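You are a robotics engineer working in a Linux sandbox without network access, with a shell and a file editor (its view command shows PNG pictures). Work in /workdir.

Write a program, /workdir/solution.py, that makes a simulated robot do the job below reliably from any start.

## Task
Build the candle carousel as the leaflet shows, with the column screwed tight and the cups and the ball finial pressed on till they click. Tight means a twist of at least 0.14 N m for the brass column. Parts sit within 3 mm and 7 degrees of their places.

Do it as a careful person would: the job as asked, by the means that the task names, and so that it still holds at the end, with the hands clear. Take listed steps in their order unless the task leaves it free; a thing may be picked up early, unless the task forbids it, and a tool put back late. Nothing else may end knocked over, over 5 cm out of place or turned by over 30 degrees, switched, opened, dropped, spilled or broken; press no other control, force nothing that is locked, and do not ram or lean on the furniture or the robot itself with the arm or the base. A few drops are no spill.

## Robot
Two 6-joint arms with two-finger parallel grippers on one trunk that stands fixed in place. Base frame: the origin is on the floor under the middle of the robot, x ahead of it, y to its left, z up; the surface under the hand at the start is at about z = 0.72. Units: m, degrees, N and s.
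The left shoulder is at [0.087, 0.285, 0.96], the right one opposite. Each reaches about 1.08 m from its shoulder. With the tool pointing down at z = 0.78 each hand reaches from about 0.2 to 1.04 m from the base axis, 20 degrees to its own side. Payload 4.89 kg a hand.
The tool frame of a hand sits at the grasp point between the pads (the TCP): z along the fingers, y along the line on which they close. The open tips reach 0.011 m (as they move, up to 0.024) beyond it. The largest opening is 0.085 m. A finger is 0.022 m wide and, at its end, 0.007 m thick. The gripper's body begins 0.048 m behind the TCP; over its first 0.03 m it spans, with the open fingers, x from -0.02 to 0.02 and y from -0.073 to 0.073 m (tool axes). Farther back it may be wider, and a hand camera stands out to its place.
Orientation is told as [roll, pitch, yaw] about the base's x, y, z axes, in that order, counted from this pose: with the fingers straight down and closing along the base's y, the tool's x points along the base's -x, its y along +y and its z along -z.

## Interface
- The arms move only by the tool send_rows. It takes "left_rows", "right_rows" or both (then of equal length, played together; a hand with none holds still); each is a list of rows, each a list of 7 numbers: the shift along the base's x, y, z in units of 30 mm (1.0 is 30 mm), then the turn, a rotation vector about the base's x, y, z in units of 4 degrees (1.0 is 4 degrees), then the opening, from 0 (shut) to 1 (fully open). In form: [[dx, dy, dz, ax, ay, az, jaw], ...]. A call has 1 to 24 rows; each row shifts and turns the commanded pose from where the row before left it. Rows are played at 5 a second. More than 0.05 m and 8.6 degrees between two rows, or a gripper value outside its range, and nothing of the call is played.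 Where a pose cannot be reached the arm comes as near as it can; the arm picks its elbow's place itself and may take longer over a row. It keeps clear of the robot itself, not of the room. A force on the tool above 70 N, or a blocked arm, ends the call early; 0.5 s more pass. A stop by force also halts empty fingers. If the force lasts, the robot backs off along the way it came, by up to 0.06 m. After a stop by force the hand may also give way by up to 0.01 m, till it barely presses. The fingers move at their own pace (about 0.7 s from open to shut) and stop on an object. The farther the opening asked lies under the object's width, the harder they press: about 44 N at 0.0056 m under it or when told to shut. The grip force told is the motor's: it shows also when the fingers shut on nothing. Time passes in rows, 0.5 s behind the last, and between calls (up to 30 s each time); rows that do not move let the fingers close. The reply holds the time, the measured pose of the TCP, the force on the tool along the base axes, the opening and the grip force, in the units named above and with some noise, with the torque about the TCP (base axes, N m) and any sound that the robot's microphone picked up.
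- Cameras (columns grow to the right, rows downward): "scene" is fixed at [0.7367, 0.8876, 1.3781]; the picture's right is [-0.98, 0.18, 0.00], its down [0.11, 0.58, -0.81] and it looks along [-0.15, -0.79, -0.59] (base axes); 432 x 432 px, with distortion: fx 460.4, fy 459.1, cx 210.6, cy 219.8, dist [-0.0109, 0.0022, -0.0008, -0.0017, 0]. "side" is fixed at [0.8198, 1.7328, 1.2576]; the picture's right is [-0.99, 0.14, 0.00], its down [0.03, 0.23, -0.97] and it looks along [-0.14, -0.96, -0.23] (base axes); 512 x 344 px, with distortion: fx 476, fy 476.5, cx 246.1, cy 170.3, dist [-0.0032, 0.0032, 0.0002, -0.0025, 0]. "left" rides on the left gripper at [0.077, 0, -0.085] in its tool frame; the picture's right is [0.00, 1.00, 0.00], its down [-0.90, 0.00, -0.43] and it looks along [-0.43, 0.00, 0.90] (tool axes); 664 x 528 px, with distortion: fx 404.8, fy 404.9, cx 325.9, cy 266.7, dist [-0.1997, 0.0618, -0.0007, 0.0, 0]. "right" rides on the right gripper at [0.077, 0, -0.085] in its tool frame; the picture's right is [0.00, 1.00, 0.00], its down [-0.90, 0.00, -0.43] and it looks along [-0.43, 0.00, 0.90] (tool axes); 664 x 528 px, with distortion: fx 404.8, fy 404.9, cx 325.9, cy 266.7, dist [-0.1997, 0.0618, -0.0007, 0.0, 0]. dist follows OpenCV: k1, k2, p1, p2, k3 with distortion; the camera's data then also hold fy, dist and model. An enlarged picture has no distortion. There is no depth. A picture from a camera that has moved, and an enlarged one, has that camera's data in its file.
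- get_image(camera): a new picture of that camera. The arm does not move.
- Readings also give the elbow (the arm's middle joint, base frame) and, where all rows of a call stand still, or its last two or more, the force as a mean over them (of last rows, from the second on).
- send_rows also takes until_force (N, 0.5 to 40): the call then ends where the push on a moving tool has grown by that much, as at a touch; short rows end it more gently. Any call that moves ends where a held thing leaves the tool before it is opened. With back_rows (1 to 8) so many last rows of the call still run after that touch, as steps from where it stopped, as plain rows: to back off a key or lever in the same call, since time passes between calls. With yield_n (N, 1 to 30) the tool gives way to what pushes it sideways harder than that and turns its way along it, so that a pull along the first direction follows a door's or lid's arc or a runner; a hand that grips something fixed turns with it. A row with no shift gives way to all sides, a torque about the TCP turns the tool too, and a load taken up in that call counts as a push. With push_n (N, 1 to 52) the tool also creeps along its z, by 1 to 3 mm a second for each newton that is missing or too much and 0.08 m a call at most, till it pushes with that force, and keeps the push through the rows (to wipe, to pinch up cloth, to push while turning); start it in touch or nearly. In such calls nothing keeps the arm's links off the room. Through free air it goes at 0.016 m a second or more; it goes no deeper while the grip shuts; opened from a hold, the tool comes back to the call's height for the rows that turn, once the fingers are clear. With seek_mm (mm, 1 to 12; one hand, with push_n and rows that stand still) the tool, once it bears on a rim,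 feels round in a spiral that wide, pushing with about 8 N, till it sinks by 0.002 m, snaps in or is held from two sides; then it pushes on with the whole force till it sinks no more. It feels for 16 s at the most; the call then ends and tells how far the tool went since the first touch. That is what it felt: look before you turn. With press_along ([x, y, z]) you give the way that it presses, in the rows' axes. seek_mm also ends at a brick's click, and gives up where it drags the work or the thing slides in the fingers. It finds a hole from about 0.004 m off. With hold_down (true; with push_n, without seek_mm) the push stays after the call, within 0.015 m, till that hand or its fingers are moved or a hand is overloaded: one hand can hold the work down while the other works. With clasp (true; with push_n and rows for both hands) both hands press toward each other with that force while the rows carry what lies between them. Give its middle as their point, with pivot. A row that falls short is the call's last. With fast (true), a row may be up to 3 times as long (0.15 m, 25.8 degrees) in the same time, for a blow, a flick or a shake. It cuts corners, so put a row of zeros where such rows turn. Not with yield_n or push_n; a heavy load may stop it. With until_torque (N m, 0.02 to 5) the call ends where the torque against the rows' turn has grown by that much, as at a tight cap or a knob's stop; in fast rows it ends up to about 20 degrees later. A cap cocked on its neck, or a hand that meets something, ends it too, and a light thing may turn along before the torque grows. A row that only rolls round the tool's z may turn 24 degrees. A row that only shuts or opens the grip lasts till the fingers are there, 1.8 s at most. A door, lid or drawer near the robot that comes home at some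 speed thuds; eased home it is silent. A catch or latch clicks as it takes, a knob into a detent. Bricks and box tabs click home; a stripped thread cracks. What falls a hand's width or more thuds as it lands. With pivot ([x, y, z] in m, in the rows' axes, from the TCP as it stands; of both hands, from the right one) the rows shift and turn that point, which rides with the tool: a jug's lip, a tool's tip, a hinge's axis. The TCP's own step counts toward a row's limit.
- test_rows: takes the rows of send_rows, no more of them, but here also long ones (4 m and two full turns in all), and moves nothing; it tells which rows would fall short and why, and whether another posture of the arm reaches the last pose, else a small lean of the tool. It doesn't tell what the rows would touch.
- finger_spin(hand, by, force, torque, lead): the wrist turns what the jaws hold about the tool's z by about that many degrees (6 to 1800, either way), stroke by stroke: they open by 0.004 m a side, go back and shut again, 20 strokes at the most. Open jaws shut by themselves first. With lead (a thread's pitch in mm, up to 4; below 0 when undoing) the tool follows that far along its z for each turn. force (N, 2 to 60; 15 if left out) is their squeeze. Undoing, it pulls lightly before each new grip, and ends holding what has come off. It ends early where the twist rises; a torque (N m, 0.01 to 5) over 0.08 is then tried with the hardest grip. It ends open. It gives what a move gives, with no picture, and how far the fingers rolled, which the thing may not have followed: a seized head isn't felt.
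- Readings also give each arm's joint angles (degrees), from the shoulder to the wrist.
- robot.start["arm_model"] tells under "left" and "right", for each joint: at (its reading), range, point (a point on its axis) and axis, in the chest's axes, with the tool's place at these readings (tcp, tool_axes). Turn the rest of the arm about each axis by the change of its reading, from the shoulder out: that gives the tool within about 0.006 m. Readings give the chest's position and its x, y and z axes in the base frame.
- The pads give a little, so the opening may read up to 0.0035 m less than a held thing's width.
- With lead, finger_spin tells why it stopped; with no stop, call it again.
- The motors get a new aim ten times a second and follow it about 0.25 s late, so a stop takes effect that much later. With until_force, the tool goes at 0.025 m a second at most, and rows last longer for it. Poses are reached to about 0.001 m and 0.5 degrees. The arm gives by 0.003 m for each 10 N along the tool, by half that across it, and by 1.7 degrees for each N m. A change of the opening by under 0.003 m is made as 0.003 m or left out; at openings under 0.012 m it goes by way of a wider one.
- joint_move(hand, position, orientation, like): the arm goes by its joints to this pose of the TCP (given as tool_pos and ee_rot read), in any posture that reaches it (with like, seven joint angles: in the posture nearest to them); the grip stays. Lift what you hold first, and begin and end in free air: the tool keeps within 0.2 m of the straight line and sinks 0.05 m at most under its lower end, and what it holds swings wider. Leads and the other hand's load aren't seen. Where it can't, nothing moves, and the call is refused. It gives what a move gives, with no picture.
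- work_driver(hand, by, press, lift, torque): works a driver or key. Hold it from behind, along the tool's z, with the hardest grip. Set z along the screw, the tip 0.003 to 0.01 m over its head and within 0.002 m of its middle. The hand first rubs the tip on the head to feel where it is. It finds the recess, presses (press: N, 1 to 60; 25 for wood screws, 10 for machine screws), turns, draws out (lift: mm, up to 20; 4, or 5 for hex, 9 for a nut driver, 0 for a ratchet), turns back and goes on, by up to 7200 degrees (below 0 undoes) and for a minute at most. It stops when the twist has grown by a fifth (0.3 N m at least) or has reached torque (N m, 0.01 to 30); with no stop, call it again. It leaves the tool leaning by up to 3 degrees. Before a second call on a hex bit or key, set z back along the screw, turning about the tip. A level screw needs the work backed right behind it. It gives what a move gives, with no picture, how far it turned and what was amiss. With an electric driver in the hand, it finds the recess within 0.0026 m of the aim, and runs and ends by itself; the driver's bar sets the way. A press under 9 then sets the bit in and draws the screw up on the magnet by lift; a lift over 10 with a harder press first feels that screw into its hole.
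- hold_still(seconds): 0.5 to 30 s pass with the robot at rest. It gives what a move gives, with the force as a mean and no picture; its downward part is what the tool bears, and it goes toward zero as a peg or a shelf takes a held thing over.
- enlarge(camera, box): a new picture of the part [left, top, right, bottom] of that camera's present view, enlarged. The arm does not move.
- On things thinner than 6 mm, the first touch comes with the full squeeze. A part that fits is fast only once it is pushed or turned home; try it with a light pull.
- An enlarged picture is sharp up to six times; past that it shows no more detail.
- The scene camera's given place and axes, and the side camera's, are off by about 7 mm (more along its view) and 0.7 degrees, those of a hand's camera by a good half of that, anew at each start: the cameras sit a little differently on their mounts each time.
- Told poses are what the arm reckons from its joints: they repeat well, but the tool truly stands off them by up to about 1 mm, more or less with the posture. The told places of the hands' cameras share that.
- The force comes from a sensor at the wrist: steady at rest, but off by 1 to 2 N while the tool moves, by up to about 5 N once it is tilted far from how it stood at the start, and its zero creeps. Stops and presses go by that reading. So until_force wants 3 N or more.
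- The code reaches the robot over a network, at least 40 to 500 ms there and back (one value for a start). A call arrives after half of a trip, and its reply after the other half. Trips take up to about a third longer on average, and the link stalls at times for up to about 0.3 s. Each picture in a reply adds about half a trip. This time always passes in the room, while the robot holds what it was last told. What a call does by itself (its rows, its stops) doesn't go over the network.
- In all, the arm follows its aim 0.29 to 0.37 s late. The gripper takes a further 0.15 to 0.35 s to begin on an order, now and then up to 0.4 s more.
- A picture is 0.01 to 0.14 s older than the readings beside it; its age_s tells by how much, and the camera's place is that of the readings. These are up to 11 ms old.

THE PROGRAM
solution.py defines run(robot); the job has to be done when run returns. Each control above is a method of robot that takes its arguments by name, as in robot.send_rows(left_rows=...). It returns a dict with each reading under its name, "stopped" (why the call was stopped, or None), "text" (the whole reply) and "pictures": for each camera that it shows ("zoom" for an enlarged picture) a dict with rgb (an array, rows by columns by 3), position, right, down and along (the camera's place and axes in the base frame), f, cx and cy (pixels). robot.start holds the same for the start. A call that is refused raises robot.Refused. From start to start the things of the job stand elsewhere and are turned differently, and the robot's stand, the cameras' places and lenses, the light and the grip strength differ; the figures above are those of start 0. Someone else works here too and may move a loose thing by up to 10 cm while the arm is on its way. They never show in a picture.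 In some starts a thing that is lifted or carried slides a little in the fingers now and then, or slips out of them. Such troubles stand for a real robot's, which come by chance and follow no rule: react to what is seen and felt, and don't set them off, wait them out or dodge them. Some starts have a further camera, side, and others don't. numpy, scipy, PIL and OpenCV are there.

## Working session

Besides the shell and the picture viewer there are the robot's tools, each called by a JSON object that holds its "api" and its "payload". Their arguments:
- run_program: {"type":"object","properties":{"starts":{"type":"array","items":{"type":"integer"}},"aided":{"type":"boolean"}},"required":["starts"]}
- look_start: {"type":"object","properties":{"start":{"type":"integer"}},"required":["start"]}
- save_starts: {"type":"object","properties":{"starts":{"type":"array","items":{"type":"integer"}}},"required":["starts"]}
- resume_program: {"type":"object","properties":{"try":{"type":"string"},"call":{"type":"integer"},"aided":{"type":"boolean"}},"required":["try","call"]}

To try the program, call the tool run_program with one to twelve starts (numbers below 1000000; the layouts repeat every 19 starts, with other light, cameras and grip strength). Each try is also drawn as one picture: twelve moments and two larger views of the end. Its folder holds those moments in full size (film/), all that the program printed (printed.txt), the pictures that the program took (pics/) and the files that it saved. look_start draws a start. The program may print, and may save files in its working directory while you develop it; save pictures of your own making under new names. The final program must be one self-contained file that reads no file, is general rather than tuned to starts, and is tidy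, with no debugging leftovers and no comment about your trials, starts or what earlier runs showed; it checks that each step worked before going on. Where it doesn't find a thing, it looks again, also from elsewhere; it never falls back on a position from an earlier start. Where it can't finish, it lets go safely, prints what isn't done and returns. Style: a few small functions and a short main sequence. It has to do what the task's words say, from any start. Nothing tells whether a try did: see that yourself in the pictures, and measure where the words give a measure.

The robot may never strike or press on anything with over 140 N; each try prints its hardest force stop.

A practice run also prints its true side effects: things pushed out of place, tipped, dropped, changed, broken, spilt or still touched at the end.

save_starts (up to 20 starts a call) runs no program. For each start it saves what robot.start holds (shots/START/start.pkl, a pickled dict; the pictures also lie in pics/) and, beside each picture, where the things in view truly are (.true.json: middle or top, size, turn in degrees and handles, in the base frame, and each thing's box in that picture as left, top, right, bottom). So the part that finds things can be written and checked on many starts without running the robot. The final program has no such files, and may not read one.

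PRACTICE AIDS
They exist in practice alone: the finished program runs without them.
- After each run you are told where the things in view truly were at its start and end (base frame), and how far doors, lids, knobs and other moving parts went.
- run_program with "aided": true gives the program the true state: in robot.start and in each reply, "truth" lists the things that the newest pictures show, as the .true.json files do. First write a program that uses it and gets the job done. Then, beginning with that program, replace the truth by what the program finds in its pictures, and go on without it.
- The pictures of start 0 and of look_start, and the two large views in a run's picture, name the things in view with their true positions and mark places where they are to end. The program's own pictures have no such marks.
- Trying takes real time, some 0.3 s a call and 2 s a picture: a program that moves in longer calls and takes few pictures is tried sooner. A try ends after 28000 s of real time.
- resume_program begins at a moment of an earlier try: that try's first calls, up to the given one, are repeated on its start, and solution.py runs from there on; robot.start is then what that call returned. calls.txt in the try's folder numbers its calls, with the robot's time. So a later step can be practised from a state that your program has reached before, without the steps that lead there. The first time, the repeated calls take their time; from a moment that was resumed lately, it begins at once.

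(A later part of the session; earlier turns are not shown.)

```bash
cd /workdir && cat src/d_arm.py
```

```text
# ---------------------------------------------------------------- the arms

DOWN = pose(axes=np.diag([-1.0, 1, -1]))
SHOULDER, UPPER_ARM, FOREARM, WRIST_ASIDE, WRIST, TOOL = (0.06, 0.42, 0), 0.425, 0.3921, 0.134, 0.1, 0.242
LOWEST, HIGHEST = np.array([[-165, -90, 10, -60, 15, -170], [165, 105, 152, 265, 165, 170]])
RAISE = np.array([0, -1, 0, -1, 0, 0])
HOP_LEVELS = TABLE + np.array([0.14, 0.19, 0.24, 0.3, 0.37, 0.45, 0.55])
PARKED = np.array([5, -14, 52, 38, 90, 0])
AROUND = unit(np.vstack([np.eye(3), -np.eye(3), grid(*[(-1, 1)] * 3)]))
BEAM = Shape([block((-60, 193), (-560, 560), (725, 808))]).surface(20 * MM)


def fingertip(opening):
    """How far the fingers reach beyond the TCP at this opening (both in mm)."""
    return np.sqrt(57 ** 2 - (opening / 2 - 6) ** 2) - 32.7


@cache
def gripper_boxes(opening):
    """The gripper as boxes in the tool frame: the ranges of x, y, z and a rounding about z, in mm."""
    half, tip = opening / 2, fingertip(opening)
    boxes = [(-22, 22, -half - 36, half + 36, -100, -47, 0), (-22, 22, -66, 66, -100, -55, 0),
             (0, 0, 0, 0, -305, -97, 41), (-58, -30, -22, 22, -123, -79, 0), (62, 103, -19, 19, -118, -78, 0),
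             (30, 70, -12, 12, -125, -92, 0)]
    for x, inner, outer, far, near in ((11, 0, 7, 37.5, 0), (11, 5, 13, 45, 6), (19, 4, 32, 75, 41)):
        boxes += [(-x, x, half + inner, half + outer, tip - far, tip - near, 0),
                  (-x, x, -half - outer, -half - inner, tip - far, tip - near, 0)]
    return np.array(boxes)


@cache
def gripper_kind(opening):
    """The fingers and their base, a little oversize, as they hide things from the hand's camera."""
    boxes = np.delete(gripper_boxes(opening), [1, 2, 3, 4, 5], 0)[:, :6] + (-0.8, 0.8) * 3
    return Kind("gripper", Shape([block(*box.reshape(3, 2)) for box in boxes]))


def box_around(shape):
    return np.append(np.column_stack([shape.points.min(0), shape.points.max(0)]).ravel() / MM, 0)[None]


def gaps(boxes, points):
    """The distance of each point from the nearest of the boxes, all in mm."""
    outside = np.maximum(np.maximum(boxes[:, 0:6:2] - points[:, None], points[:, None] - boxes[:, 1:6:2]), 0)
    return np.hypot(np.maximum(np.hypot(outside[..., 0], outside[..., 1]) - boxes[:, 6], 0), outside[..., 2]).min(1)


def room_around(frame, boxes, points):
    """The distance (mm, 30 at most) from boxes in a frame to the table and to the nearest point."""
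    low, high, up = boxes[:, 0:6:2], boxes[:, 1:6:2], frame[2, :3]
    lowest = np.minimum(low * up, high * up).sum(1) - boxes[:, 6] * norm(up[:2])
    local = (points - frame[:3, 3]) @ frame[:3, :3] / MM
    local = local[((local > low.min(0) - 30) & (local < high.max(0) + 30)).all(1)]
    return min(gaps(boxes, local).min(initial=30), (frame[2, 3] - TABLE) / MM + lowest.min())


@cache
def gripper_skin(opening):
    """Points just outside the gripper, in the tool frame."""
    points = grid(range(-64, 112, 8), range(-96, 97, 8), range(-200, 33, 8))
    return points[np.abs(gaps(gripper_boxes(opening), points) - 4.5) < 4] * MM


def skyline(points):
    """A function that tells how high the points reach at and close round any places."""
    heights = np.full((600, 600), TABLE + 20 * MM, np.float32)

    def cells(places):
        return tuple(np.moveaxis((places[..., :2] / (4 * MM) + (100, 300)).astype(int).clip(0, 599), -1, 0))

    np.maximum.at(heights, cells(points), points[:, 2])
    heights = cv2.dilate(heights, cv2.getStructuringElement(cv2.MORPH_ELLIPSE, (5, 5)))
    return lambda places: heights[cells(places)]


class Arm:
    """The geometry of one arm. Joints are the six angles that move, in degrees."""

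    def __init__(self, side, chest):
        self.sign, self.failed = 1 if side == "right" else -1, []
        self.shoulder = chest + np.multiply(SHOULDER, (1, -self.sign, 1))

    def frames(self, joints):
        """The tool's pose, and the points where the links meet, from the shoulder to the TCP."""
        pan, lift, elbow, nod, lean, roll = np.radians(joints) * (self.sign, 1, 1, 1, 1, self.sign)
        out, aside = np.array([np.cos(pan), np.sin(pan), 0]), self.sign * np.array([-np.sin(pan), np.cos(pan), 0])
        upper, fore, up, link = (out * np.sin(a) + Z * np.cos(a) for a in (
            lift, lift + elbow, lift + elbow - nod, lift + elbow - nod + np.pi / 2))
        z = aside * np.cos(lean) - up * np.sin(lean)
        x = np.cross(link, z) * np.sin(roll) - link * np.cos(roll)
        points = np.cumsum([self.shoulder, UPPER_ARM * upper, FOREARM * fore, WRIST_ASIDE * aside, WRIST * link,
                            TOOL * z], axis=0)
        return pose(points[-1], np.column_stack([x, np.cross(z, x), z])), points

    def solve(self, tools):
        """The joints for each of the tool's poses; nan where it is out of reach."""
        x, y, z, place = np.moveaxis(np.asarray(tools)[..., :3, :], -1, 0)
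        wrist = place - TOOL * z - self.shoulder
        with np.errstate(invalid="ignore"):
            pan = np.arctan2(wrist[..., 1], wrist[..., 0]) - self.sign * np.arcsin(
                WRIST_ASIDE / norm(wrist[..., :2], axis=-1))
            out = np.stack([np.cos(pan), np.sin(pan), 0 * pan], -1)
            lean = np.arccos(self.sign * (z * np.cross(Z, out)).sum(-1))
            tip = np.arctan2(-(z * out).sum(-1), -z[..., 2])
            link = out * np.cos(tip)[..., None] - Z * np.sin(tip)[..., None]
            far, high = ((wrist - WRIST * link) * out).sum(-1), (wrist - WRIST * link)[..., 2]
            elbow = np.arccos((far ** 2 + high ** 2 - UPPER_ARM ** 2 - FOREARM ** 2) / (2 * UPPER_ARM * FOREARM))
        lift = np.arctan2(far, high) - np.arctan2(FOREARM * np.sin(elbow), UPPER_ARM + FOREARM * np.cos(elbow))
        roll = self.sign * np.arctan2((link * y).sum(-1), -(link * x).sum(-1))
        joints = np.degrees(np.stack([self.sign * pan, lift, elbow, lift + elbow - tip, lean, roll], -1))
        return np.where(((joints > LOWEST) & (joints < HIGHEST)).all(-1, keepdims=True), joints, np.nan)

    def cloud(self, joints):
        """Points round the whole arm, with its foot; the upper arm lies aside from the shoulder and the elbow."""
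        tool, (shoulder, elbow, *wrist, tcp) = self.frames(joints)
        aside = 1.15 * (wrist[1] - wrist[0])
        chain = np.array([shoulder - 0.16 * Z, shoulder, shoulder + aside, elbow + aside, elbow, *wrist,
                          (wrist[2] + tcp) / 2])
        spine = np.vstack(np.linspace(chain[:-1], chain[1:], 12))
        corners = np.vstack([grid(*box[:6].reshape(3, 2)) for box in gripper_boxes(40)])
        return np.vstack([*(spine[:, None] + 0.085 * AROUND), moved(tool, corners * MM)])

    def room(self, joints, points):
        """The distance (mm) from the forearm and the wrist to the nearest point."""
        links = self.frames(joints)[1][1:5]
        points = points[points[:, 2] > links[:, 2].min() - 0.1]
        spine = np.vstack(np.linspace(links[:-1], links[1:], 12))
        return cKDTree(spine).query(points, distance_upper_bound=0.1)[0].min(initial=0.1) / MM - 62

    def strain(self, joints):
        """A cost for postures near the ends of the arm's reach, or near one with which it has failed."""
        elbow, lean, roll = joints[..., 2], joints[..., 4], joints[..., 5]
        excess = np.stack([32 - elbow, elbow - 135, np.abs(lean - 90) - 50, np.abs(roll) - 155])
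        likeness = sum(np.exp(-(np.abs(joints - failed)[..., :5].max(-1) / 20) ** 2) for failed in self.failed)
        return np.nan_to_num(excess.clip(0).sum(0) + 40 * likeness, nan=np.inf)


def eased(poses, stride):
    """Splits a path into calls of rows, a stride long at most, that start and end gently."""
    steps = np.array([step_between(a, b) for a, b in zip(poses, poses[1:])])
    effort = np.r_[0, np.cumsum(np.maximum(norm(steps[:, :3], axis=1) / stride, norm(steps[:, 3:], axis=1) / 0.14))]
    calls = int(effort[-1] / 21) + 1
    count = min(int(effort[-1] / calls) + 3, 24)
    pace = np.minimum(1, 0.4 * np.minimum(np.arange(count) + 1, count - np.arange(count)))
    for call in range(calls):
        at = np.interp((call + np.cumsum(pace) / pace.sum()) / calls * effort[-1], effort, np.arange(len(poses)))
        index = np.minimum(at.astype(int), len(steps) - 1)
        yield [stepped(poses[k], steps[k] * share) for k, share in zip(index, at - index)]


class Link:
    """The robot, with the readings of its latest replies and a count of the snaps it has heard."""

    def __init__(self, robot):
        self.robot, self.readings, self.snaps = robot, dict(robot.start), 0

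    def call(self, control, **arguments):
        try:
            reply = getattr(self.robot, control)(**arguments)
        except self.robot.Refused as refusal:
            raise Trouble(f"{control} was refused: {refusal}") from None
        self.readings.update(reply)
        self.snaps += "snap" in str(reply.get("heard"))
        return reply


class Hand:
    """An arm with its gripper and camera. The grip is the held part's pose in the tool frame, the span its width."""

    def __init__(self, link, side):
        self.link, self.side = link, side
        self.arm = Arm(side, np.array(link.readings["chest position"]))
        picture = link.readings["pictures"][side]
        self.lens, self.picture_size = lens_of(picture), np.array(picture["rgb"].shape[1::-1])
        self.mount, self.mount_error = inv(self.pose) @ camera_of(picture), np.eye(4)
        self.opening, self.tare = 85, np.zeros(3)
        self.held, self.grip, self.span = None, None, 0

    def reading(self, name):
        return np.array(self.link.readings[f"{self.side}_{name}"])

    @property
    def pose(self):
        axes = Rotation.from_euler("xyz", self.reading("ee_rot"), degrees=True).as_matrix()
        return pose(self.reading("tool_pos"), axes) @ DOWN

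    @property
    def joints(self):
        return np.delete(self.reading("joint angles"), 2)

    @property
    def width(self):
        return float(self.reading("width")) / MM

    @property
    def twist(self):
        return self.reading("ft_torque")[2]

    def grips(self, width):
        """Tells whether the fingers stand as they would on a part of this width."""
        return abs(self.width - width) < min(3, 0.55 * width)

    def command(self, rows, **options):
        reply = self.link.call("send_rows", **{f"{self.side}_rows": [[*row, self.opening / 85] for row in rows]},
                               **options)
        if self.held:
            self.held.place = self.pose @ self.grip
        return reply["stopped"]

    def send(self, poses, **options):
        """Goes through these poses, a row each; returns why it was stopped, if it was."""
        steps = [step_between(a, b) for a, b in zip([self.pose, *poses], poses)]
        return self.command([[*step[:3] / 0.03, *np.degrees(step[3:]) / 4] for step in steps], **options)

    def set_jaws(self, opening):
        self.opening = opening
        self.send([self.pose])

    def follow(self, path):
        for poses in eased([self.pose, *path], 0.02 if self.held else 0.045):
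            stopped = self.send(poses)
            miss = step_between(self.pose, poses[-1])
            if stopped or norm(miss[:3]) > 5 * MM or norm(miss[3:]) > 0.04:
                raise Trouble(f"the {self.side} arm was stopped on its way: {stopped or 'it fell short'}")

    def move(self, tool):
        self.follow([tool])

    def rise(self, millimetres):
        self.move(shift(z=millimetres) @ self.pose)

    def feel(self, tool, force=6, stride=4):
        """Goes straight to a pose, so many mm a row, but stops at a touch; tells whether there was one."""
        step = step_between(self.pose, tool)
        count = min(int(max(norm(step[:3]) / (stride * MM), norm(step[3:]) / 0.05)) + 1, 24)
        self.tare = self.reading("force")
        return self.send([stepped(self.pose, step * (k + 1) / count) for k in range(count)], until_force=force)

    def press(self, force):
        """Pushes straight down; the arm first gives way to what pushes it aside."""
        eased_off = shift(*0.15 * (self.reading("force") - self.tare)[:2]) @ self.pose
        self.send([eased_off] * 5, push_n=force, press_along=[0, 0, -1])

    def relax(self):
        """Takes back the push that the arm keeps up after a press."""
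        for _ in range(4):
            push = self.reading("force")[2] - self.tare[2]
            if push > 2.5:
                self.send([shift(z=0.33 * push) @ self.pose])

    def roll(self, degrees, stride=21, **options):
        """Rolls the upright hand about its axis, clockwise as seen from above, a stride a row at most."""
        count = int(abs(degrees) / stride) + 1
        return self.command([[0, 0, 0, 0, 0, -degrees / count / 4]] * count, **options)

    def room(self, joints, points, opening, loaded=False):
        """The distance (mm) from the arm, the gripper and its load to the nearest obstacle."""
        tool = self.arm.frames(joints)[0]
        rooms = [self.arm.room(joints, points), room_around(tool, gripper_boxes(round(opening)), points)]
        if loaded:
            rooms.append(room_around(tool @ self.grip, box_around(self.held.kind.shape), points))
        return min(rooms)

    def hops(self, goal):
        """Paths of the joints to a goal: the direct one, and ever higher ones."""
        ends = np.array([self.joints, goal])
        places = np.array([self.arm.frames(joints)[0][:3, 3] for joints in ends])
        levers = norm((places - self.arm.shoulder)[:, :2], axis=1)
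        yield np.linspace(*ends, 30)
        for level in HOP_LEVELS[HOP_LEVELS > places[:, 2].min()]:
            tops = ends + np.degrees((level - places[:, 2]).clip(0) / levers)[:, None] * RAISE
            path = np.vstack([np.linspace(ends[0], tops[0], 7)[:-1], np.linspace(*tops, 22),
                              np.linspace(tops[1], ends[1], 7)[1:]])
            path[1:-1] = (path[:-2] + path[1:-1] + path[2:]) / 3
            yield path

    def low_roads(self, goal, points, bench_frame):
        """Paths of the joints that go round what is tall, and keep the load low and away from the table's edge."""
        corners, share = self.held.kind.shape.points, np.linspace(0, 1, 41)
        load = moved(self.grip, grid(*np.linspace(corners.min(0), corners.max(0), 8).T))
        body, heights, roads = np.vstack([gripper_skin(round(self.width)), load]), skyline(points), []
        for timing in (1, 0.4, 2.5):
            postures = self.joints + np.outer(share ** timing, goal - self.joints)
            tools = np.array([self.arm.frames(joints)[0] for joints in postures])
            start, end = tools[[0, -1]]
            for bow in grid(*[np.arange(-2, 3) * 0.07] * 2, [0]):
                tools[:, :3, 3] = np.linspace(start, end, 41)[:, :3, 3] + np.outer(4 * share * (1 - share), bow)
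                spots = body @ tools[:, :3, :3].transpose(0, 2, 1) + tools[:, None, :3, 3]
                needed = tools[:, 2, 3] + (heights(spots) - spots[..., 2]).max(1) + 12 * MM
                needed[[0, -1]] = np.maximum(needed[[0, -1]], (start[2, 3], end[2, 3]))
                tools[:, 2, 3] = (needed - 0.015 * (np.abs(np.arange(41)[:, None] - np.arange(41)) - 1).clip(0)).max(1)
                road = np.array([*np.linspace(start, tools[0], 4), *tools[1:-1], *np.linspace(tools[-1], end, 4)])
                way = moved(inv(bench_frame), (road @ self.grip)[:, :3, 3])
                risk = 0.03 + way[1:, 2] + 3 * (np.abs(way[1:, 0]) - 0.09).clip(0)
                roads.append((risk @ norm(np.diff(way, axis=0), axis=1), road))
        paths = (self.arm.solve(road) for _, road in sorted(roads, key=lambda road: road[0]))
        return [path for path in paths if np.abs(np.diff(path, axis=0)).max() < 45][:5]

    def travel(self, paths, points):
        """Goes by the first of these paths of the joints that keeps well clear of the points."""
        opening, wish = (self.width, 9) if self.held else (max(self.width, self.opening), 22)
        low, high = np.minimum(LOWEST, self.joints) - 5, np.maximum(HIGHEST, self.joints) + 5
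        best = np.inf, None
        for rank, path in enumerate(paths):
            if 3 * rank >= best[0] or not ((path > low) & (path < high)).all():
                continue
            room = np.array([self.room(joints, points, opening, self.held) for joints in path])
            cost = 3 * rank + (np.maximum(wish - room, 0) ** 2).sum() / 10
            if cost < best[0] and room[2:].min() > min(3, room[0] - 1, room[-1] - 1):
                best = cost, path
        if best[1] is None:
            raise Trouble(f"the {self.side} arm has no free way")
        self.follow([self.arm.frames(joints)[0] for joints in best[1][1:]])

    def snap(self, points, margin, screens):
        """An enlarged picture of these points and so many mm around them, from where the hand is."""
        local = moved(inv(self.pose @ self.mount @ self.mount_error), points)
        local = (local[:, None] + margin * MM * np.array([X, -X, Y, -Y])).reshape(-1, 3)
        local[:, 2] = np.maximum(local[:, 2], 0.8 * norm(local[:, :2], axis=1))
        pixels = cv2.projectPoints(local, np.zeros(3), np.zeros(3), *self.lens)[0][:, 0].clip(0, self.picture_size)
        share = np.clip((np.ptp(pixels, axis=0) / self.picture_size).max(), 1 / 6, 1)
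        size = share * self.picture_size
        corner = np.clip((pixels.min(0) + pixels.max(0) - size) / 2, 0, self.picture_size - size)
        box = [int(edge) for edge in (*corner, *(corner + size))]
        picture = self.link.call("enlarge", camera=self.side, box=box)["pictures"]["zoom"]
        fingers = Thing(gripper_kind(round(self.width)), self.pose)
        return View(picture, camera_of(picture) @ self.mount_error, [fingers, *screens], self)
```

```bash
cd /workdir && cat dev/debug.py && sed -n 1,148p src/b_parts.py
```

```text
# ---- development hooks (not part of the final program)
import pickle as _pk, time as _time, os as _os, traceback as _tb
np.set_printoptions(precision=2, suppress=True, linewidth=200)
_S = dict(n=0, views=0, bench=None)
_KINDS = {k.name: k for k in (*KIT, BASE, VANE_TRAY, PARTS_TRAY, LEAFLET, BUMP)}
_out = open('log.txt', 'w', buffering=1)
_print = print
def _log(*a): _print(*a, file=_out)
def print(*a): _print(f"t={_S['bench'].link.readings['time']} #{_S['n']}", *a); _log('!!!!', *a)
_call = Link.call
def _logged(self, control, **a):
    r = _call(self, control, **a); _S['n'] += 1
    opts = {k: v for k, v in a.items() if not k.endswith('_rows') and k != 'press_along'}
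    extra = {k: v for k, v in r.items() if not k.startswith(('left', 'right', 'chest', 'time', 'text', 'stopped', 'pictures'))}
    if control == 'send_rows' and (opts or r.get('stopped') or extra):
        side = a.get('hand') or next((k[:-5] for k in a if k.endswith('_rows')), 'left')
        why = (r.get('stopped') or '').replace('the force on the tool changed by as much as was asked', 'touch').split(';')[0].replace('stopped in ', '')
        _log(f"    #{_S['n']} t={r.get('time')} {opts} p={r.get(side + '_tool_pos')} F={r.get(side + '_force')} Tz={r.get(side + '_ft_torque')[2]} w={r.get(side + '_width')} {extra or ''} {why[:200]}")
    if 'thud' in str(extra) or 'crack' in str(extra): print('heard', extra)
    return r
Link.call = _logged
_follow = Hand.follow
def _followed(self, path):
    try: _follow(self, path)
    except Trouble:
        _log('  follow: joints', self.joints, 'goal', self.arm.solve(path[-1]), 'miss', step_between(self.pose, path[-1]) * ([1e3] * 3 + [57] * 3), 'F', self.reading('force'), [l for l in self.link.readings['text'].split('\n') if not l.startswith(('left', 'right', 'chest', 'time'))])
        if _STOP == 'follow':
            st = step_between(self.pose, path[-1])
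            print(self.link.call('test_rows', **{self.side + '_rows': [[*st[:3] / .03, *np.degrees(st[3:]) / 4, .5]]}))
            for c in ('scene', 'side'): cv2.imwrite(c + '.png', self.link.call('get_image', camera=c)['pictures'][c]['rgb'][..., ::-1])
            raise SystemExit
        raise
Hand.follow = _followed
_snap = Hand.snap
def _saved(self, points, margin, screens):
    v = _snap(self, points, margin, screens); _S['views'] += 1; v.number = _S['views']
    _pk.dump(dict(rgb=cv2.imencode('.png', v.rgb)[1], f=v.f, cx=v.centre[0], cy=v.centre[1], camera=v.camera, tool=self.pose, width=self.width, side=self.side,
                  screens=[(t.kind.name, t.place) for t in v.screens[1:]], call=_S['n']), open(f'view{v.number:03d}.pkl', 'wb'))
    return v
Hand.snap = _saved
def _overlay(v, thing, place, name):
    im = np.ascontiguousarray(v.rgb[..., ::-1])
    for p in v.edges(thing, place)[1][::2]:
        cv2.circle(im, tuple((p * 16).astype(int)), 14, (255, 255, 0), -1, cv2.LINE_AA, 4)
    cv2.imwrite(name + '.jpg', im)
_locate = locate
def locate(thing, views, *sigmas, axes=np.eye(3)):
    t = _time.process_time(); a, p = _locate(thing, views, *sigmas, axes=axes)
    c = pose(thing.kind.shape.middle); d = step_between(thing.place @ c, p @ c)
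    _log(f"   v{views[0].number} {thing.kind.name} a={a:.2f} d={d[:3] @ axes / MM} r={np.degrees(d[3:] @ axes)} at={p[:3, 3] * 1e3} {_time.process_time() - t:.1f}s")
    _overlay(views[0], thing, p, f'o{views[0].number:03d}_{thing.kind.name}')
    return a, p
_pick = pick_up
def pick_up(bench, way):
    _log(f"  pick {way.thing.kind.name} cost {way.cost:.0f} {way.hand.side} at {way.thing.spot * 1e3} part tilt {angle(way.thing.place[:3, 2], Z):.0f} doubt {way.thing.doubt} tool tilt {angle((way.thing.place @ way.approach)[:3, 2], -Z):.0f} hold tilt {angle(way.hold[:3, 2], -Z):.0f} lean {angle(way.hold[:3, 1], way.approach[:3, 1]):.0f} cpu={_time.process_time():.0f}")
    _pick(bench, way)
_over = come_over
def come_over(*a):
    hand, tool = _over(*a); _log('  over', hand.side, 'tilt %.0f' % angle(tool[:3, 2], -Z), hand.joints); return hand, tool
_lower = lower
def lower(hand, tool, depth, enough):
    n = _S['n']; h = _lower(hand, tool, depth, enough); _log('  inserted, left' if h < enough else '  rim, left', (hand.pose - tool)[:3, 3] / MM, 'calls', _S['n'] - n)
    if not -5.5 < h < enough: print('rim', hand.held.kind.name, '%.1f' % (h - depth))
    return h
def _state(b):
    return dict(n=_S['n'], views=_S['views'], frame=b.frame, active=b.hands.index(b.active), hands=[(h.mount, h.mount_error, h.opening, h.lens, h.picture_size) for h in b.hands],
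                things=[(t.kind.name, t.seat, b.things.index(t.host) if t.host else None, t.doubt, t.fast) for t in b.things])
def _restore(b, s):
    b.frame, b.active = s['frame'], b.hands[s['active']]; _S['n'], _S['views'] = s['n'], s['views']
    for h, d in zip(b.hands, s['hands']): h.mount, h.mount_error, h.opening, h.lens, h.picture_size = d
    b.things = [Thing(_KINDS[d[0]], d[1]) for d in s['things']]
    for t, d in zip(b.things, s['things']): t.host, t.doubt, t.fast = None if d[2] is None else b.things[d[2]], d[3], d[4]
    b.base = b.all(BASE)[0]; next(b.sweeps)
def _stock(b):
    _log('stock: missing', {k.name: b.missing(k) for k in KIT if b.missing(k)}, 'base', b.base.place[:3, 3] * 1e3, 'fitted', len(b.fitted(*KIT)), 'cpu %.0f' % _time.process_time())
    for t in b.loose(*KIT): _log('      ', t.kind.name, t.spot * 1e3, 'tilt %.0f' % angle(t.place[:3, 2], Z), t.doubt)
    if any(b.missing(k) for k in KIT): print('missing', {k.name: b.missing(k) for k in KIT if b.missing(k)})
_bear = Bench.get_bearings
def _bearings(self):
    _S['bench'] = self
    if _RESUME: return _restore(self, _pk.loads(_RESUME))
    _bear(self); _stock(self)
    _log([np.r_[step_between(np.eye(4), h.mount_error)[:3] / MM, np.degrees(step_between(np.eye(4), h.mount_error)[3:])] for h in self.hands])
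Bench.get_bearings = _bearings
_search = search
def search(kind, rests, views, ground, known, tries):
    t = _time.process_time(); f = _search(kind, rests, views, ground, known, tries)
    if views and kind in KIT: _log(f"   search {kind.name} x{len(rests)} v{views[0].number}+{len(views)}:", *['%.2f%s' % (s, np.r_[th.spot * 1e3, angle(th.place[:3, 2], Z), th.doubt].round().astype(int)) for s, th in distinct(f)[:4]], '%.0fs' % (_time.process_time() - t))
    return f
_examine = Bench.examine
def _examined(self, kind, point, radius, views):
    _log('  examine', kind.name, (point * 1e3).round(), radius); _examine(self, kind, point, radius, views)
Bench.examine = _examined
_survey = Bench.survey
def _surveyed(self): _survey(self); _stock(self)
Bench.survey = _surveyed
_next = next_step
def next_step(bench):
    step = _next(bench); name = 'end' if not step else step.args[1].name if step.func is place_part else 'fast ' + step.args[1].kind.name
    if not bench.active.held: _pk.dump(_state(bench), open(f"state{_S['n']:04d}.pkl", 'wb'))
    _log(f"== {name} call {_S['n']} t={bench.link.readings['time']} cpu={_time.process_time():.0f}")
    if name == _STOP: raise SystemExit
    return step
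_run = run
def run(robot):
    if _RESUME:
        pic = dict(rgb=np.zeros((528, 664, 3), 'u1'), f=1., cx=0., cy=0., position=np.zeros(3), right=X, down=Y, along=Z)
        robot.start['pictures'] = {h: pic for h in HANDS}
    try: _run(robot)
    except SystemExit: pass
    except Exception: print(_tb.format_exc()[-300:]); _log(_tb.format_exc())


# ---------------------------------------------------------------- the things on the bench

class Kind:
    """A sort of thing: its shape and colour, the poses in which it rests, and after how many degrees
    about its axis it looks the same (0 if it is round). The spot is a point that shows its colour."""

    def __init__(self, name, shape, colour=None, repeat=0, rests=((0, 0),), spot=None):
        self.name, self.shape, self.colour, self.repeat = name, shape, colour, repeat
        self.spot = shape.middle if spot is None else np.array(spot) * MM
        self.height = shape.points[:, 2].max() / MM
        self.rests = [self.resting(turn(Y, pitch) @ turn(X, roll)) for pitch, roll in rests]

    def resting(self, attitude):
        """The pose in which it touches the ground in this attitude, with its spot over the origin."""
        return pose([*-moved(attitude, self.spot)[:2], -moved(attitude, self.shape.points)[:, 2].min()]) @ attitude

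    @property
    def props(self):
        """Poses in which it may lie on or against something."""
        return [shift(z=height) @ self.resting(turn(Y, tip) @ pose(axes=rest[:3, :3]))
                for rest in self.rests for height, tip in ((0, -20), (0, 20), (12, 0), (12, -20), (12, 20), (24, 0))]

    @cached_property
    def cloud(self):
        return self.shape.surface(np.clip(self.shape.radius / 25, 3 * MM, 12 * MM))


class Thing:
    """A thing and where it is. Once it sits on a host, it moves with that.
    The doubt tells by how many mm its height may be off."""

    def __init__(self, kind, seat, host=None):
        self.kind, self.seat, self.host = kind, seat, host
        self.doubt, self.fast, self.presses = 0.3, False, 0

    @property
    def place(self):
        return self.host.place @ self.seat if self.host else self.seat

    @place.setter
    def place(self, place):
        self.seat = inv(self.host.place) @ place if self.host else place

    @property
    def spot(self):
        return moved(self.place, self.kind.spot)

    @property
    def cloud(self):
        return moved(self.place, self.kind.cloud)

    @property
    def corners(self):
        return moved(self.place, self.kind.shape.points)


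def vane_shape():
    pitch = turn(X, 30)

    def rib(x, half_width):
        return list(moved(pitch, grid([x], [-half_width, half_width], [-0.93, 0.93])) + (0, 0, 6.67))

    blade = rib(42, 12) + rib(80, 23.1) + rib(88.2, 21) + rib(93.2, 14.8) + rib(95.1, 5.5)
    return Shape([block((0, 12), (-1, 1), (-12.6, 0)), block((0, 36), (-1, 1), (0, 12.7)),
                  convex(list(grid([36], (-1, 1), (0, 12.7))) + rib(42, 12)), convex(blade)],
                 [grid([0], (-0.7, 0.7), [z]) for z in (-12.6, 12.7)] * 10)


def hub_shape():
    slot = [(9.3, -2.08, 18), (21.6, -2.08, 18), (21.6, 2.08, 18), (9.3, 2.08, 18)]
    marks = [line for k in range(6) for line in loop(moved(turn(Z, 60 * k), slot))]
    return Shape([turned([(2.75, 18), (2.75, 0), (23.8, 0), (25, 1.2), (25, 16.8), (23.8, 18), (2.75, 18)], 48)],
                 marks)


def base_shape(on_pegs):
    return Shape([turned([(0, 0), (78, 0), (81.6, 4.4), (82, 5.4), (82, 14.4), (81.6, 15.4), (78, 20), (0, 20)], 72),
                  turned([(0, 20), (3, 20), (3, 33), (2, 34), (0, 34)], 16),
                  *(turned(on_pegs, 16, (*peg, 20)) for peg in PEGS)])


def finial_shape():
    ball = [(11 * np.cos(a), 24 + 11 * np.sin(a)) for a in np.radians(np.arange(-47, 90, 12))]
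    return Shape([turned([(0, 10), (2.5, 10), (2.5, 0), (7.5, 0), *ball, (0, 35)])])


PEGS = grid((-40, 40), (-40, 40))
PEG_PROFILE = [(0, 0), (2.9, 0), (2.9, 7.9), (1.8, 9), (0, 9)]
PEG = Kind("peg", Shape([turned(PEG_PROFILE, 16)]))
BASE = Kind("base", base_shape(PEG_PROFILE), "brown", 90)
BASE_WITH_CUPS = Kind("base", base_shape([(0, 13), (17, 13), (17, 14.5), (9.2, 14.5), (9.2, 30), (0, 30)]), "brown", 90,
                      spot=(0, 0, 20))
COLUMN = Kind("column", Shape([turned([
    (0, 0), (13, 0), (13, 16.2), (5, 23.8), (5, 126.5), (9, 131.8), (9, 135), (2.5, 135), (2.5, 165), (0.9, 168),
    (0, 168)])]), "brass", rests=((0, 0), (91.7, 0)), spot=(0, 0, 18))
CUP = Kind("cup", Shape([turned([
    (0, 0), (11, 0), (11, 13), (17, 13), (17, 14.5), (9.2, 14.5), (9.2, 30), (7.7, 30), (6.3, 28.7), (6.3, 15),
    (0, 15)])]), "brass", rests=((0, 0), (65, 0), (116.5, 0), (180, 0)))
CANDLE = Kind("candle", Shape([turned([(0, 0), (6, 0), (6, 62), (1.5, 72), (1.1, 72), (1.1, 78), (0, 78)], 24)]),
              "red", rests=((90, 0), (0, 0)))
HUB = Kind("hub", hub_shape(), "wood", 60, rests=((0, 0), (180, 0), (90, 0)), spot=(0, 0, 18))
VANE = Kind("vane", vane_shape(), "wood", 360, rests=((10.9, -32.5), (-3, 150)), spot=(68, 0, 6.7))
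FINIAL = Kind("finial", finial_shape(), "red", rests=((81.7, 0), (0, 0)), spot=(0, 0, 24))
KIT = {COLUMN: 1, CUP: 4, CANDLE: 4, HUB: 1, VANE: 6, FINIAL: 1}

VANE_TRAY = Kind("vane tray", Shape([
    block((-115, 115), (-96, 96), (0, 8)), block((-111, -91), (-93, 93), (8, 32)), block((3, 23), (-93, 93), (8, 32))]),
    "green")
PARTS_TRAY = Kind("parts tray", Shape([
    block((-108, 108), (-117, 117), (0, 8)), block((70, 101), (-111, 111), (8, 30)),
    block((-65, -60), (-84, -80), (8, 18)), block((-65, -60), (75, 81), (8, 22))]), "green")
LEAFLET = Kind("leaflet", Shape([convex([(x, y, z) for x, z in ((0, 1), (155, 270), (155, 0)) for y in (-211, 211)])]),
               "pale")
BUMP = Kind("something that a fingertip met", Shape([block((-11, 11), (-3, 3), (0, 2))]))
RACKS = {VANE_TRAY: (VANE, [shift(x, y, 32) @ turn(Y, 2.8) for x, y in grid((-107, 7), (-62, 0, 62))]),
         PARTS_TRAY: (CANDLE, [shift(86, y, 12) for y in (-84, -28, 28, 84)])}

# Seen from above: rectangles (mm) that have a thing's colour (1) or lack it (below 0), later ones on top.
PLANS = {VANE_TRAY: [(-1, (-145, 145), (-126, 126)), (1, (-115, 115), (-96, 96)),
                     (-2, (-111, -91), (-93, 93)), (-2, (3, 23), (-93, 93))],
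         PARTS_TRAY: [(-1, (-138, 138), (-148, 148)), (1, (-108, 108), (-117, 117)), (-1, (74, 102), (-111, 111))],
         LEAFLET: [(-1, (-25, 30), (-245, 245)), (1, (0, 30), (-211, 211))]}

# Where a part goes: on which host, at which poses of it, how deep (mm), and how high it stands till it is made fast.
SEATS = {COLUMN: (BASE, [shift(z=20)], 14, 5),
         CUP: (BASE, [shift(x, y, 20) for x, y in PEGS], 9, 1.3),
         CANDLE: (CUP, [shift(z=15)], 15, 0),
         HUB: (COLUMN, [shift(z=135)], 33, 0),
         VANE: (HUB, [turn(Z, 60 * k) @ shift(9.45, 0, 18) for k in range(6)], 12.6, 0),
         FINIAL: (HUB, [shift(z=20)], 13, 1.6)}

# Where a part is gripped (mm): a frame in it with the pads along y, its width there, and how far below that
# the pads may reach. The spare handles serve only to move a part that lies badly.
HANDLES = {COLUMN: [(shift(z=133.4), 18, 21.4), (shift(z=100), 10, 25)],
           CUP: [(shift(z=28), 18.4, 12)],
           CANDLE: [(shift(z=56), 12, 20)],
           HUB: [(shift(z=13), 50, 11)],
           VANE: [(shift(17, 0, 11), 2, 9)],
           FINIAL: [(shift(z=24), 22, 16)]}
SPARE_HANDLES = {COLUMN: [(shift(z=55), 10, 40)],
                 CUP: [(shift(z=2), 22, 40), (shift(z=15) @ turn(X, 90), 30, 40)],
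                 CANDLE: [(shift(z=25), 12, 40), (shift(z=39) @ turn(X, 90), 78, 40)],
                 HUB: [(shift(z=9), 50, 40)],
                 VANE: [(shift(57, 0, 6.7) @ turn(X, 30), 33, 40), (shift(65, 0, 6.7) @ turn(X, 30), 37.5, 40),
                        (shift(8, 0, 0), 2, 40)],
                 FINIAL: [(shift(z=17.5) @ turn(X, 90), 35, 40)]}
```

```bash
cd /workdir && grep -n "def locate" -A32 src/c_vision.py && grep -n "def fit" -A48 src/c_vision.py | head -90; cat runs/045_start138/printed.txt
```

```text
164:def locate(thing, views, *sigmas, axes=np.eye(3)):
165-    """The agreement and the pose of the best of several fits near a thing's pose. Each sigma tells how far off
166-    that pose may be, as for spring(); a later, wider one has to do clearly better."""
167-    centre, best = pose(thing.kind.shape.middle), (-1, thing.place)
168-    for rank, sigma in enumerate(sigmas):
169-        spans = np.r_[np.multiply(sigma[:3], MM), np.radians(sigma[3:])]
170-        sweeps = spans * np.repeat([1, thing.kind.shape.radius], 3) / MM
171-        nudges = (np.kron(np.eye(2), axes) * spans).T[sweeps > 0.9]
172-        reaches = np.geomspace(np.clip(sweeps.max(), 1, 3), 0.15, 6)
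173-        for nudge in [np.zeros(6), *(share * nudge for share in (0.6, -0.6, 1.3, -1.3) for nudge in nudges)]:
174-            if best[0] < CERTAIN:
175-                guess = stepped(best[1] @ centre, nudge) @ inv(centre)
176-                place = fit(thing, guess, views, spring(sigma, axes), reaches, thing.place)
177-                best = max(best, (agreement(thing, place, views) - 0.04 * rank, place), key=lambda found: found[0])
178-    return best
179-
180-
181-def calibrate(base, views):
182-    """The error of a hand camera's mount, from its views of the base from several sides.
183-    Each view's pose may also be off a little in its own way."""
184-    told, first, state = [view.camera for view in views], base.place, np.zeros(6 * (len(views) + 2))
185-    stiffness = block_diag(spring((10, 10, 0.05, 0.02, 0.02, 5)), spring((4, 4, 8, 0.5, 0.5, 0.5)),
186-                           *[spring((0.4, 0.4, 0.4, 0.05, 0.05, 0.05))] * len(views))
187-    for reach in (8, 6, 4, 3, 2, 1, 0.6, 0.4, 0.3, 0.2):
188-        probes = [Probe(view, base, base.place, reach * MM) for view in views]
189-        by_camera = [-probe.by_step(probe.view.eye) @ np.kron(np.eye(2), probe.view.camera[:3, :3]) for probe in probes]
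190-        jacobians = [np.hstack([probe.by_step(base.place[:3, 3]), by, np.kron(which, by)])
191-                     for probe, by, which in zip(probes, by_camera, np.eye(len(views)))]
192-        state += settle(probes, jacobians, stiffness, state)
193-        step, error, *own_errors = state.reshape(-1, 6)
194-        base.place = stepped(first, step)
195-        for view, camera, own in zip(views, told, own_errors):
196-            view.camera = camera @ stepped(np.eye(4), error + own)
145:def fit(thing, guess, views, stiffness, reaches=(2, 1, 0.5, 0.25, 0.15), anchor=None):
146-    """The pose near the guess at which the thing's edges lie on those of the pictures."""
147-    centre = pose(thing.kind.shape.middle)
148-    place, anchor = guess @ centre, (guess if anchor is None else anchor) @ centre
149-    for reach in reaches:
150-        probes = [Probe(view, thing, place @ inv(centre), reach * MM) for view in views]
151-        jacobians = [probe.by_step(place[:3, 3]) for probe in probes]
152-        place = stepped(place, settle(probes, jacobians, stiffness, step_between(anchor, place)))
153-    return place @ inv(centre)
154-
155-
156-def agreement(thing, place, views):
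157-    """How well the thing's edges are borne out, from 0 to 1; it takes more than a few edges to score.
158-    Of several views, each may be off a little in its own way."""
159-    slack = spring((1, 1, 0.02, 0.02, 0.02, 0.02)), (1.2, 0.6) * (len(views) > 1)
160-    probes = [Probe(view, thing, fit(thing, place, [view], *slack), 0.3 * MM) for view in views]
161-    return sum(probe.support for probe in probes) / (sum(probe.count for probe in probes) + 25)
162-
163-
164-def locate(thing, views, *sigmas, axes=np.eye(3)):
165-    """The agreement and the pose of the best of several fits near a thing's pose. Each sigma tells how far off
166-    that pose may be, as for spring(); a later, wider one has to do clearly better."""
167-    centre, best = pose(thing.kind.shape.middle), (-1, thing.place)
168-    for rank, sigma in enumerate(sigmas):
169-        spans = np.r_[np.multiply(sigma[:3], MM), np.radians(sigma[3:])]
170-        sweeps = spans * np.repeat([1, thing.kind.shape.radius], 3) / MM
171-        nudges = (np.kron(np.eye(2), axes) * spans).T[sweeps > 0.9]
172-        reaches = np.geomspace(np.clip(sweeps.max(), 1, 3), 0.15, 6)
173-        for nudge in [np.zeros(6), *(share * nudge for share in (0.6, -0.6, 1.3, -1.3) for nudge in nudges)]:
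174-            if best[0] < CERTAIN:
175-                guess = stepped(best[1] @ centre, nudge) @ inv(centre)
176-                place = fit(thing, guess, views, spring(sigma, axes), reaches, thing.place)
177-                best = max(best, (agreement(thing, place, views) - 0.04 * rank, place), key=lambda found: found[0])
178-    return best
179-
180-
181-def calibrate(base, views):
182-    """The error of a hand camera's mount, from its views of the base from several sides.
183-    Each view's pose may also be off a little in its own way."""
184-    told, first, state = [view.camera for view in views], base.place, np.zeros(6 * (len(views) + 2))
185-    stiffness = block_diag(spring((10, 10, 0.05, 0.02, 0.02, 5)), spring((4, 4, 8, 0.5, 0.5, 0.5)),
186-                           *[spring((0.4, 0.4, 0.4, 0.05, 0.05, 0.05))] * len(views))
187-    for reach in (8, 6, 4, 3, 2, 1, 0.6, 0.4, 0.3, 0.2):
188-        probes = [Probe(view, base, base.place, reach * MM) for view in views]
189-        by_camera = [-probe.by_step(probe.view.eye) @ np.kron(np.eye(2), probe.view.camera[:3, :3]) for probe in probes]
190-        jacobians = [np.hstack([probe.by_step(base.place[:3, 3]), by, np.kron(which, by)])
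191-                     for probe, by, which in zip(probes, by_camera, np.eye(len(views)))]
192-        state += settle(probes, jacobians, stiffness, state)
193-        step, error, *own_errors = state.reshape(-1, 6)
t=834.0 #477 rim vane -3.7
t=850.0 #491 rim vane -0.6
t=866.4 #505 rim vane -4.3
t=881.3 #518 rim vane 3.8
t=896.0 #531 rim vane -0.1
t=913.0 #546 rim vane -2.3
t=929.1 #560 rim vane -0.9
t=1063.0 #628 The carousel is built.
```

```bash
cd /workdir && grep -n "lean [123]0" runs/04[015]_*/log.txt | cut -c1-220; grep -n "rim, left" runs/045_start138/log.txt
```

```text
runs/040_start100/log.txt:273:  pick vane cost 61 left at [ 383.14 -361.38  726.34] part tilt 34 doubt 0.3 tool tilt 25 hold tilt 0 lean 10 cpu=107
runs/040_start100/log.txt:284:  pick vane cost 93 right at [ 522.87 -352.49  732.03] part tilt 33 doubt 2 tool tilt 6 hold tilt 0 lean 30 cpu=110
runs/040_start103/log.txt:280:  pick vane cost 85 right at [ 538.91 -357.75  734.34] part tilt 34 doubt 0.3 tool tilt 16 hold tilt 0 lean 20 cpu=102
runs/040_start104/log.txt:320:  pick vane cost 61 left at [ 358.32 -280.42  726.36] part tilt 34 doubt 0.3 tool tilt 25 hold tilt 0 lean 10 cpu=122
runs/040_start104/log.txt:331:  pick vane cost 113 right at [ 281.95 -133.87  727.48] part tilt 40 doubt 2 tool tilt 21 hold tilt 10 lean 30 cpu=123
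runs/040_start105/log.txt:337:  pick vane cost 86 left at [ 335.86 -331.46  729.16] part tilt 38 doubt 2 tool tilt 16 hold tilt 10 lean 20 cpu=122
runs/040_start106/log.txt:221:  pick vane cost 58 left at [ 537.81 -109.4   732.29] part tilt 32 doubt 2 tool tilt 27 hold tilt 10 lean 10 cpu=110
runs/040_start106/log.txt:232:  pick vane cost 72 left at [ 620.27 -160.81  728.52] part tilt 38 doubt 2 tool tilt 25 hold tilt 10 lean 10 cpu=114
runs/040_start106/log.txt:276:  pick vane cost 87 right at [ 434.12 -364.89  726.33] part tilt 34 doubt 0.3 tool tilt 25 hold tilt 0 lean 10 cpu=131
runs/040_start108/log.txt:278:  pick vane cost 89 left at [ 350.85 -367.13  726.37] part tilt 34 doubt 0.3 tool tilt 25 hold tilt 0 lean 10 cpu=98
runs/041_start110/log.txt:367:  pick vane cost 78 left at [ 290.61 -333.29  726.32] part tilt 34 doubt 0.3 tool tilt 24 hold tilt 10 lean 20 cpu=137
runs/041_start110/log.txt:439:  pick vane cost 85 left at [ 291.6  -335.49  726.4 ] part tilt 34 doubt 0.3 tool tilt 17 hold tilt 0 lean 20 cpu=180
runs/041_start110/log.txt:450:  pick vane cost 102 left at [ 378.81 -355.47  726.32] part tilt 34 doubt 0.3 tool tilt 3 hold tilt 10 lean 30 cpu=184
runs/041_start112/log.txt:282:  pick vane cost 89 left at [ 362.45 -236.88  726.37] part tilt 34 doubt 0.3 tool tilt 25 hold tilt 0 lean 10 cpu=85
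runs/041_start114/log.txt:275:  pick vane cost 71 left at [ 382.33 -185.57  726.32] part tilt 34 doubt 0.3 tool tilt 25 hold tilt 0 lean 10 cpu=96
runs/041_start114/log.txt:286:  pick vane cost 92 left at [754.74 263.34 734.34] part tilt 34 doubt 1 tool tilt 17 hold tilt 0 lean 20 cpu=100
runs/041_start115/log.txt:341:  pick vane cost 87 right at [ 456.71 -193.04  726.38] part tilt 34 doubt 0.3 tool tilt 17 hold tilt 0 lean 20 cpu=108
runs/041_start116/log.txt:233:  pick vane cost 57 left at [ 502.8  -239.28  731.69] part tilt 31 doubt 2 tool tilt 21 hold tilt 0 lean 10 cpu=78
runs/041_start116/log.txt:286:  pick vane cost 84 left at [ 333.68 -360.57  729.14] part tilt 37 doubt 2 tool tilt 21 hold tilt 0 lean 20 cpu=92
runs/041_start117/log.txt:258:  pick vane cost 117 left at [ 528.22 -205.62  729.7 ] part tilt 51 doubt 2 tool tilt 32 hold tilt 30 lean 30 cpu=113
runs/041_start117/log.txt:302:  pick vane cost 78 left at [ 367.04 -379.7   726.34] part tilt 34 doubt 0.3 tool tilt 22 hold tilt 10 lean 10 cpu=127
runs/041_start117/log.txt:321:  pick vane cost 82 right at [ 436.   -424.01  729.07] part tilt 38 doubt 2 tool tilt 25 hold tilt 10 lean 10 cpu=132
runs/045_start129/log.txt:262:  pick vane cost 71 left at [706.05 142.86 734.34] part tilt 34 doubt 1 tool tilt 25 hold tilt 0 lean 10 cpu=85
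runs/045_start129/log.txt:281:  pick vane cost 80 left at [ 291.14 -332.39  726.32] part tilt 34 doubt 0.3 tool tilt 24 hold tilt 10 lean 20 cpu=92
runs/045_start129/log.txt:293:  pick vane cost 99 right at [ 379.01 -353.93  727.74] part tilt 36 doubt 2 tool tilt 13 hold tilt 20 lean 20 cpu=96
runs/045_start131/log.txt:284:  pick vane cost 104 left at [ 361.98 -238.16  726.35] part tilt 34 doubt 0.3 tool tilt 24 hold tilt 10 lean 20 cpu=84
runs/045_start132/log.txt:283:  pick vane cost 107 right at [ 337.99 -213.16  726.34] part tilt 34 doubt 0.3 tool tilt 11 hold tilt 0 lean 30 cpu=72
runs/045_start133/log.txt:292:  pick vane cost 94 right at [ 380.95 -185.96  726.37] part tilt 34 doubt 0.3 tool tilt 16 hold tilt 0 lean 20 cpu=87
runs/045_start134/log.txt:338:  pick vane cost 87 right at [ 457.75 -192.84  726.29] part tilt 34 doubt 0.3 tool tilt 17 hold tilt 0 lean 20 cpu=96
runs/045_start137/log.txt:269:  pick vane cost 60 left at [533.83  29.35 732.06] part tilt 32 doubt 2 tool tilt 22 hold tilt 0 lean 10 cpu=95
runs/045_start137/log.txt:363:  pick vane cost 194 left at [543.58  -4.54 731.34] part tilt 32 doubt 2 tool tilt 12 hold tilt 10 lean 20 cpu=154
runs/045_start137/log.txt:453:  pick vane cost 65 left at [ 440.45 -209.54  728.39] part tilt 37 doubt 2 tool tilt 29 hold tilt 0 lean 10 cpu=202
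runs/045_start137/log.txt:464:  pick vane cost 95 left at [606.69 -66.3  731.82] part tilt 32 doubt 2 tool tilt 5 hold tilt 10 lean 30 cpu=220
runs/045_start137/log.txt:470:  pick vane cost 80 right at [459.79 -63.09 734.34] part tilt 34 doubt 1 tool tilt 25 hold tilt 0 lean 10 cpu=224
runs/045_start138/log.txt:274:  pick vane cost 61 left at [ 383.04 -360.69  726.34] part tilt 34 doubt 0.3 tool tilt 25 hold tilt 0 lean 10 cpu=81
runs/045_start138/log.txt:286:  pick vane cost 94 right at [ 522.95 -352.1   731.39] part tilt 32 doubt 2 tool tilt 6 hold tilt 0 lean 30 cpu=86
295:  rim, left [0.41 0.17 9.1 ] calls 6
303:  rim, left [-0.12 -0.24 12.  ] calls 6
311:  rim, left [-0.15  0.12  8.44] calls 6
319:  rim, left [ 0.06  0.43 16.44] calls 5
327:  rim, left [ 0.07  0.7  12.49] calls 5
335:  rim, left [ 0.46 -0.13 10.36] calls 7
343:  rim, left [ 0.25 -0.14 11.92] calls 6
```

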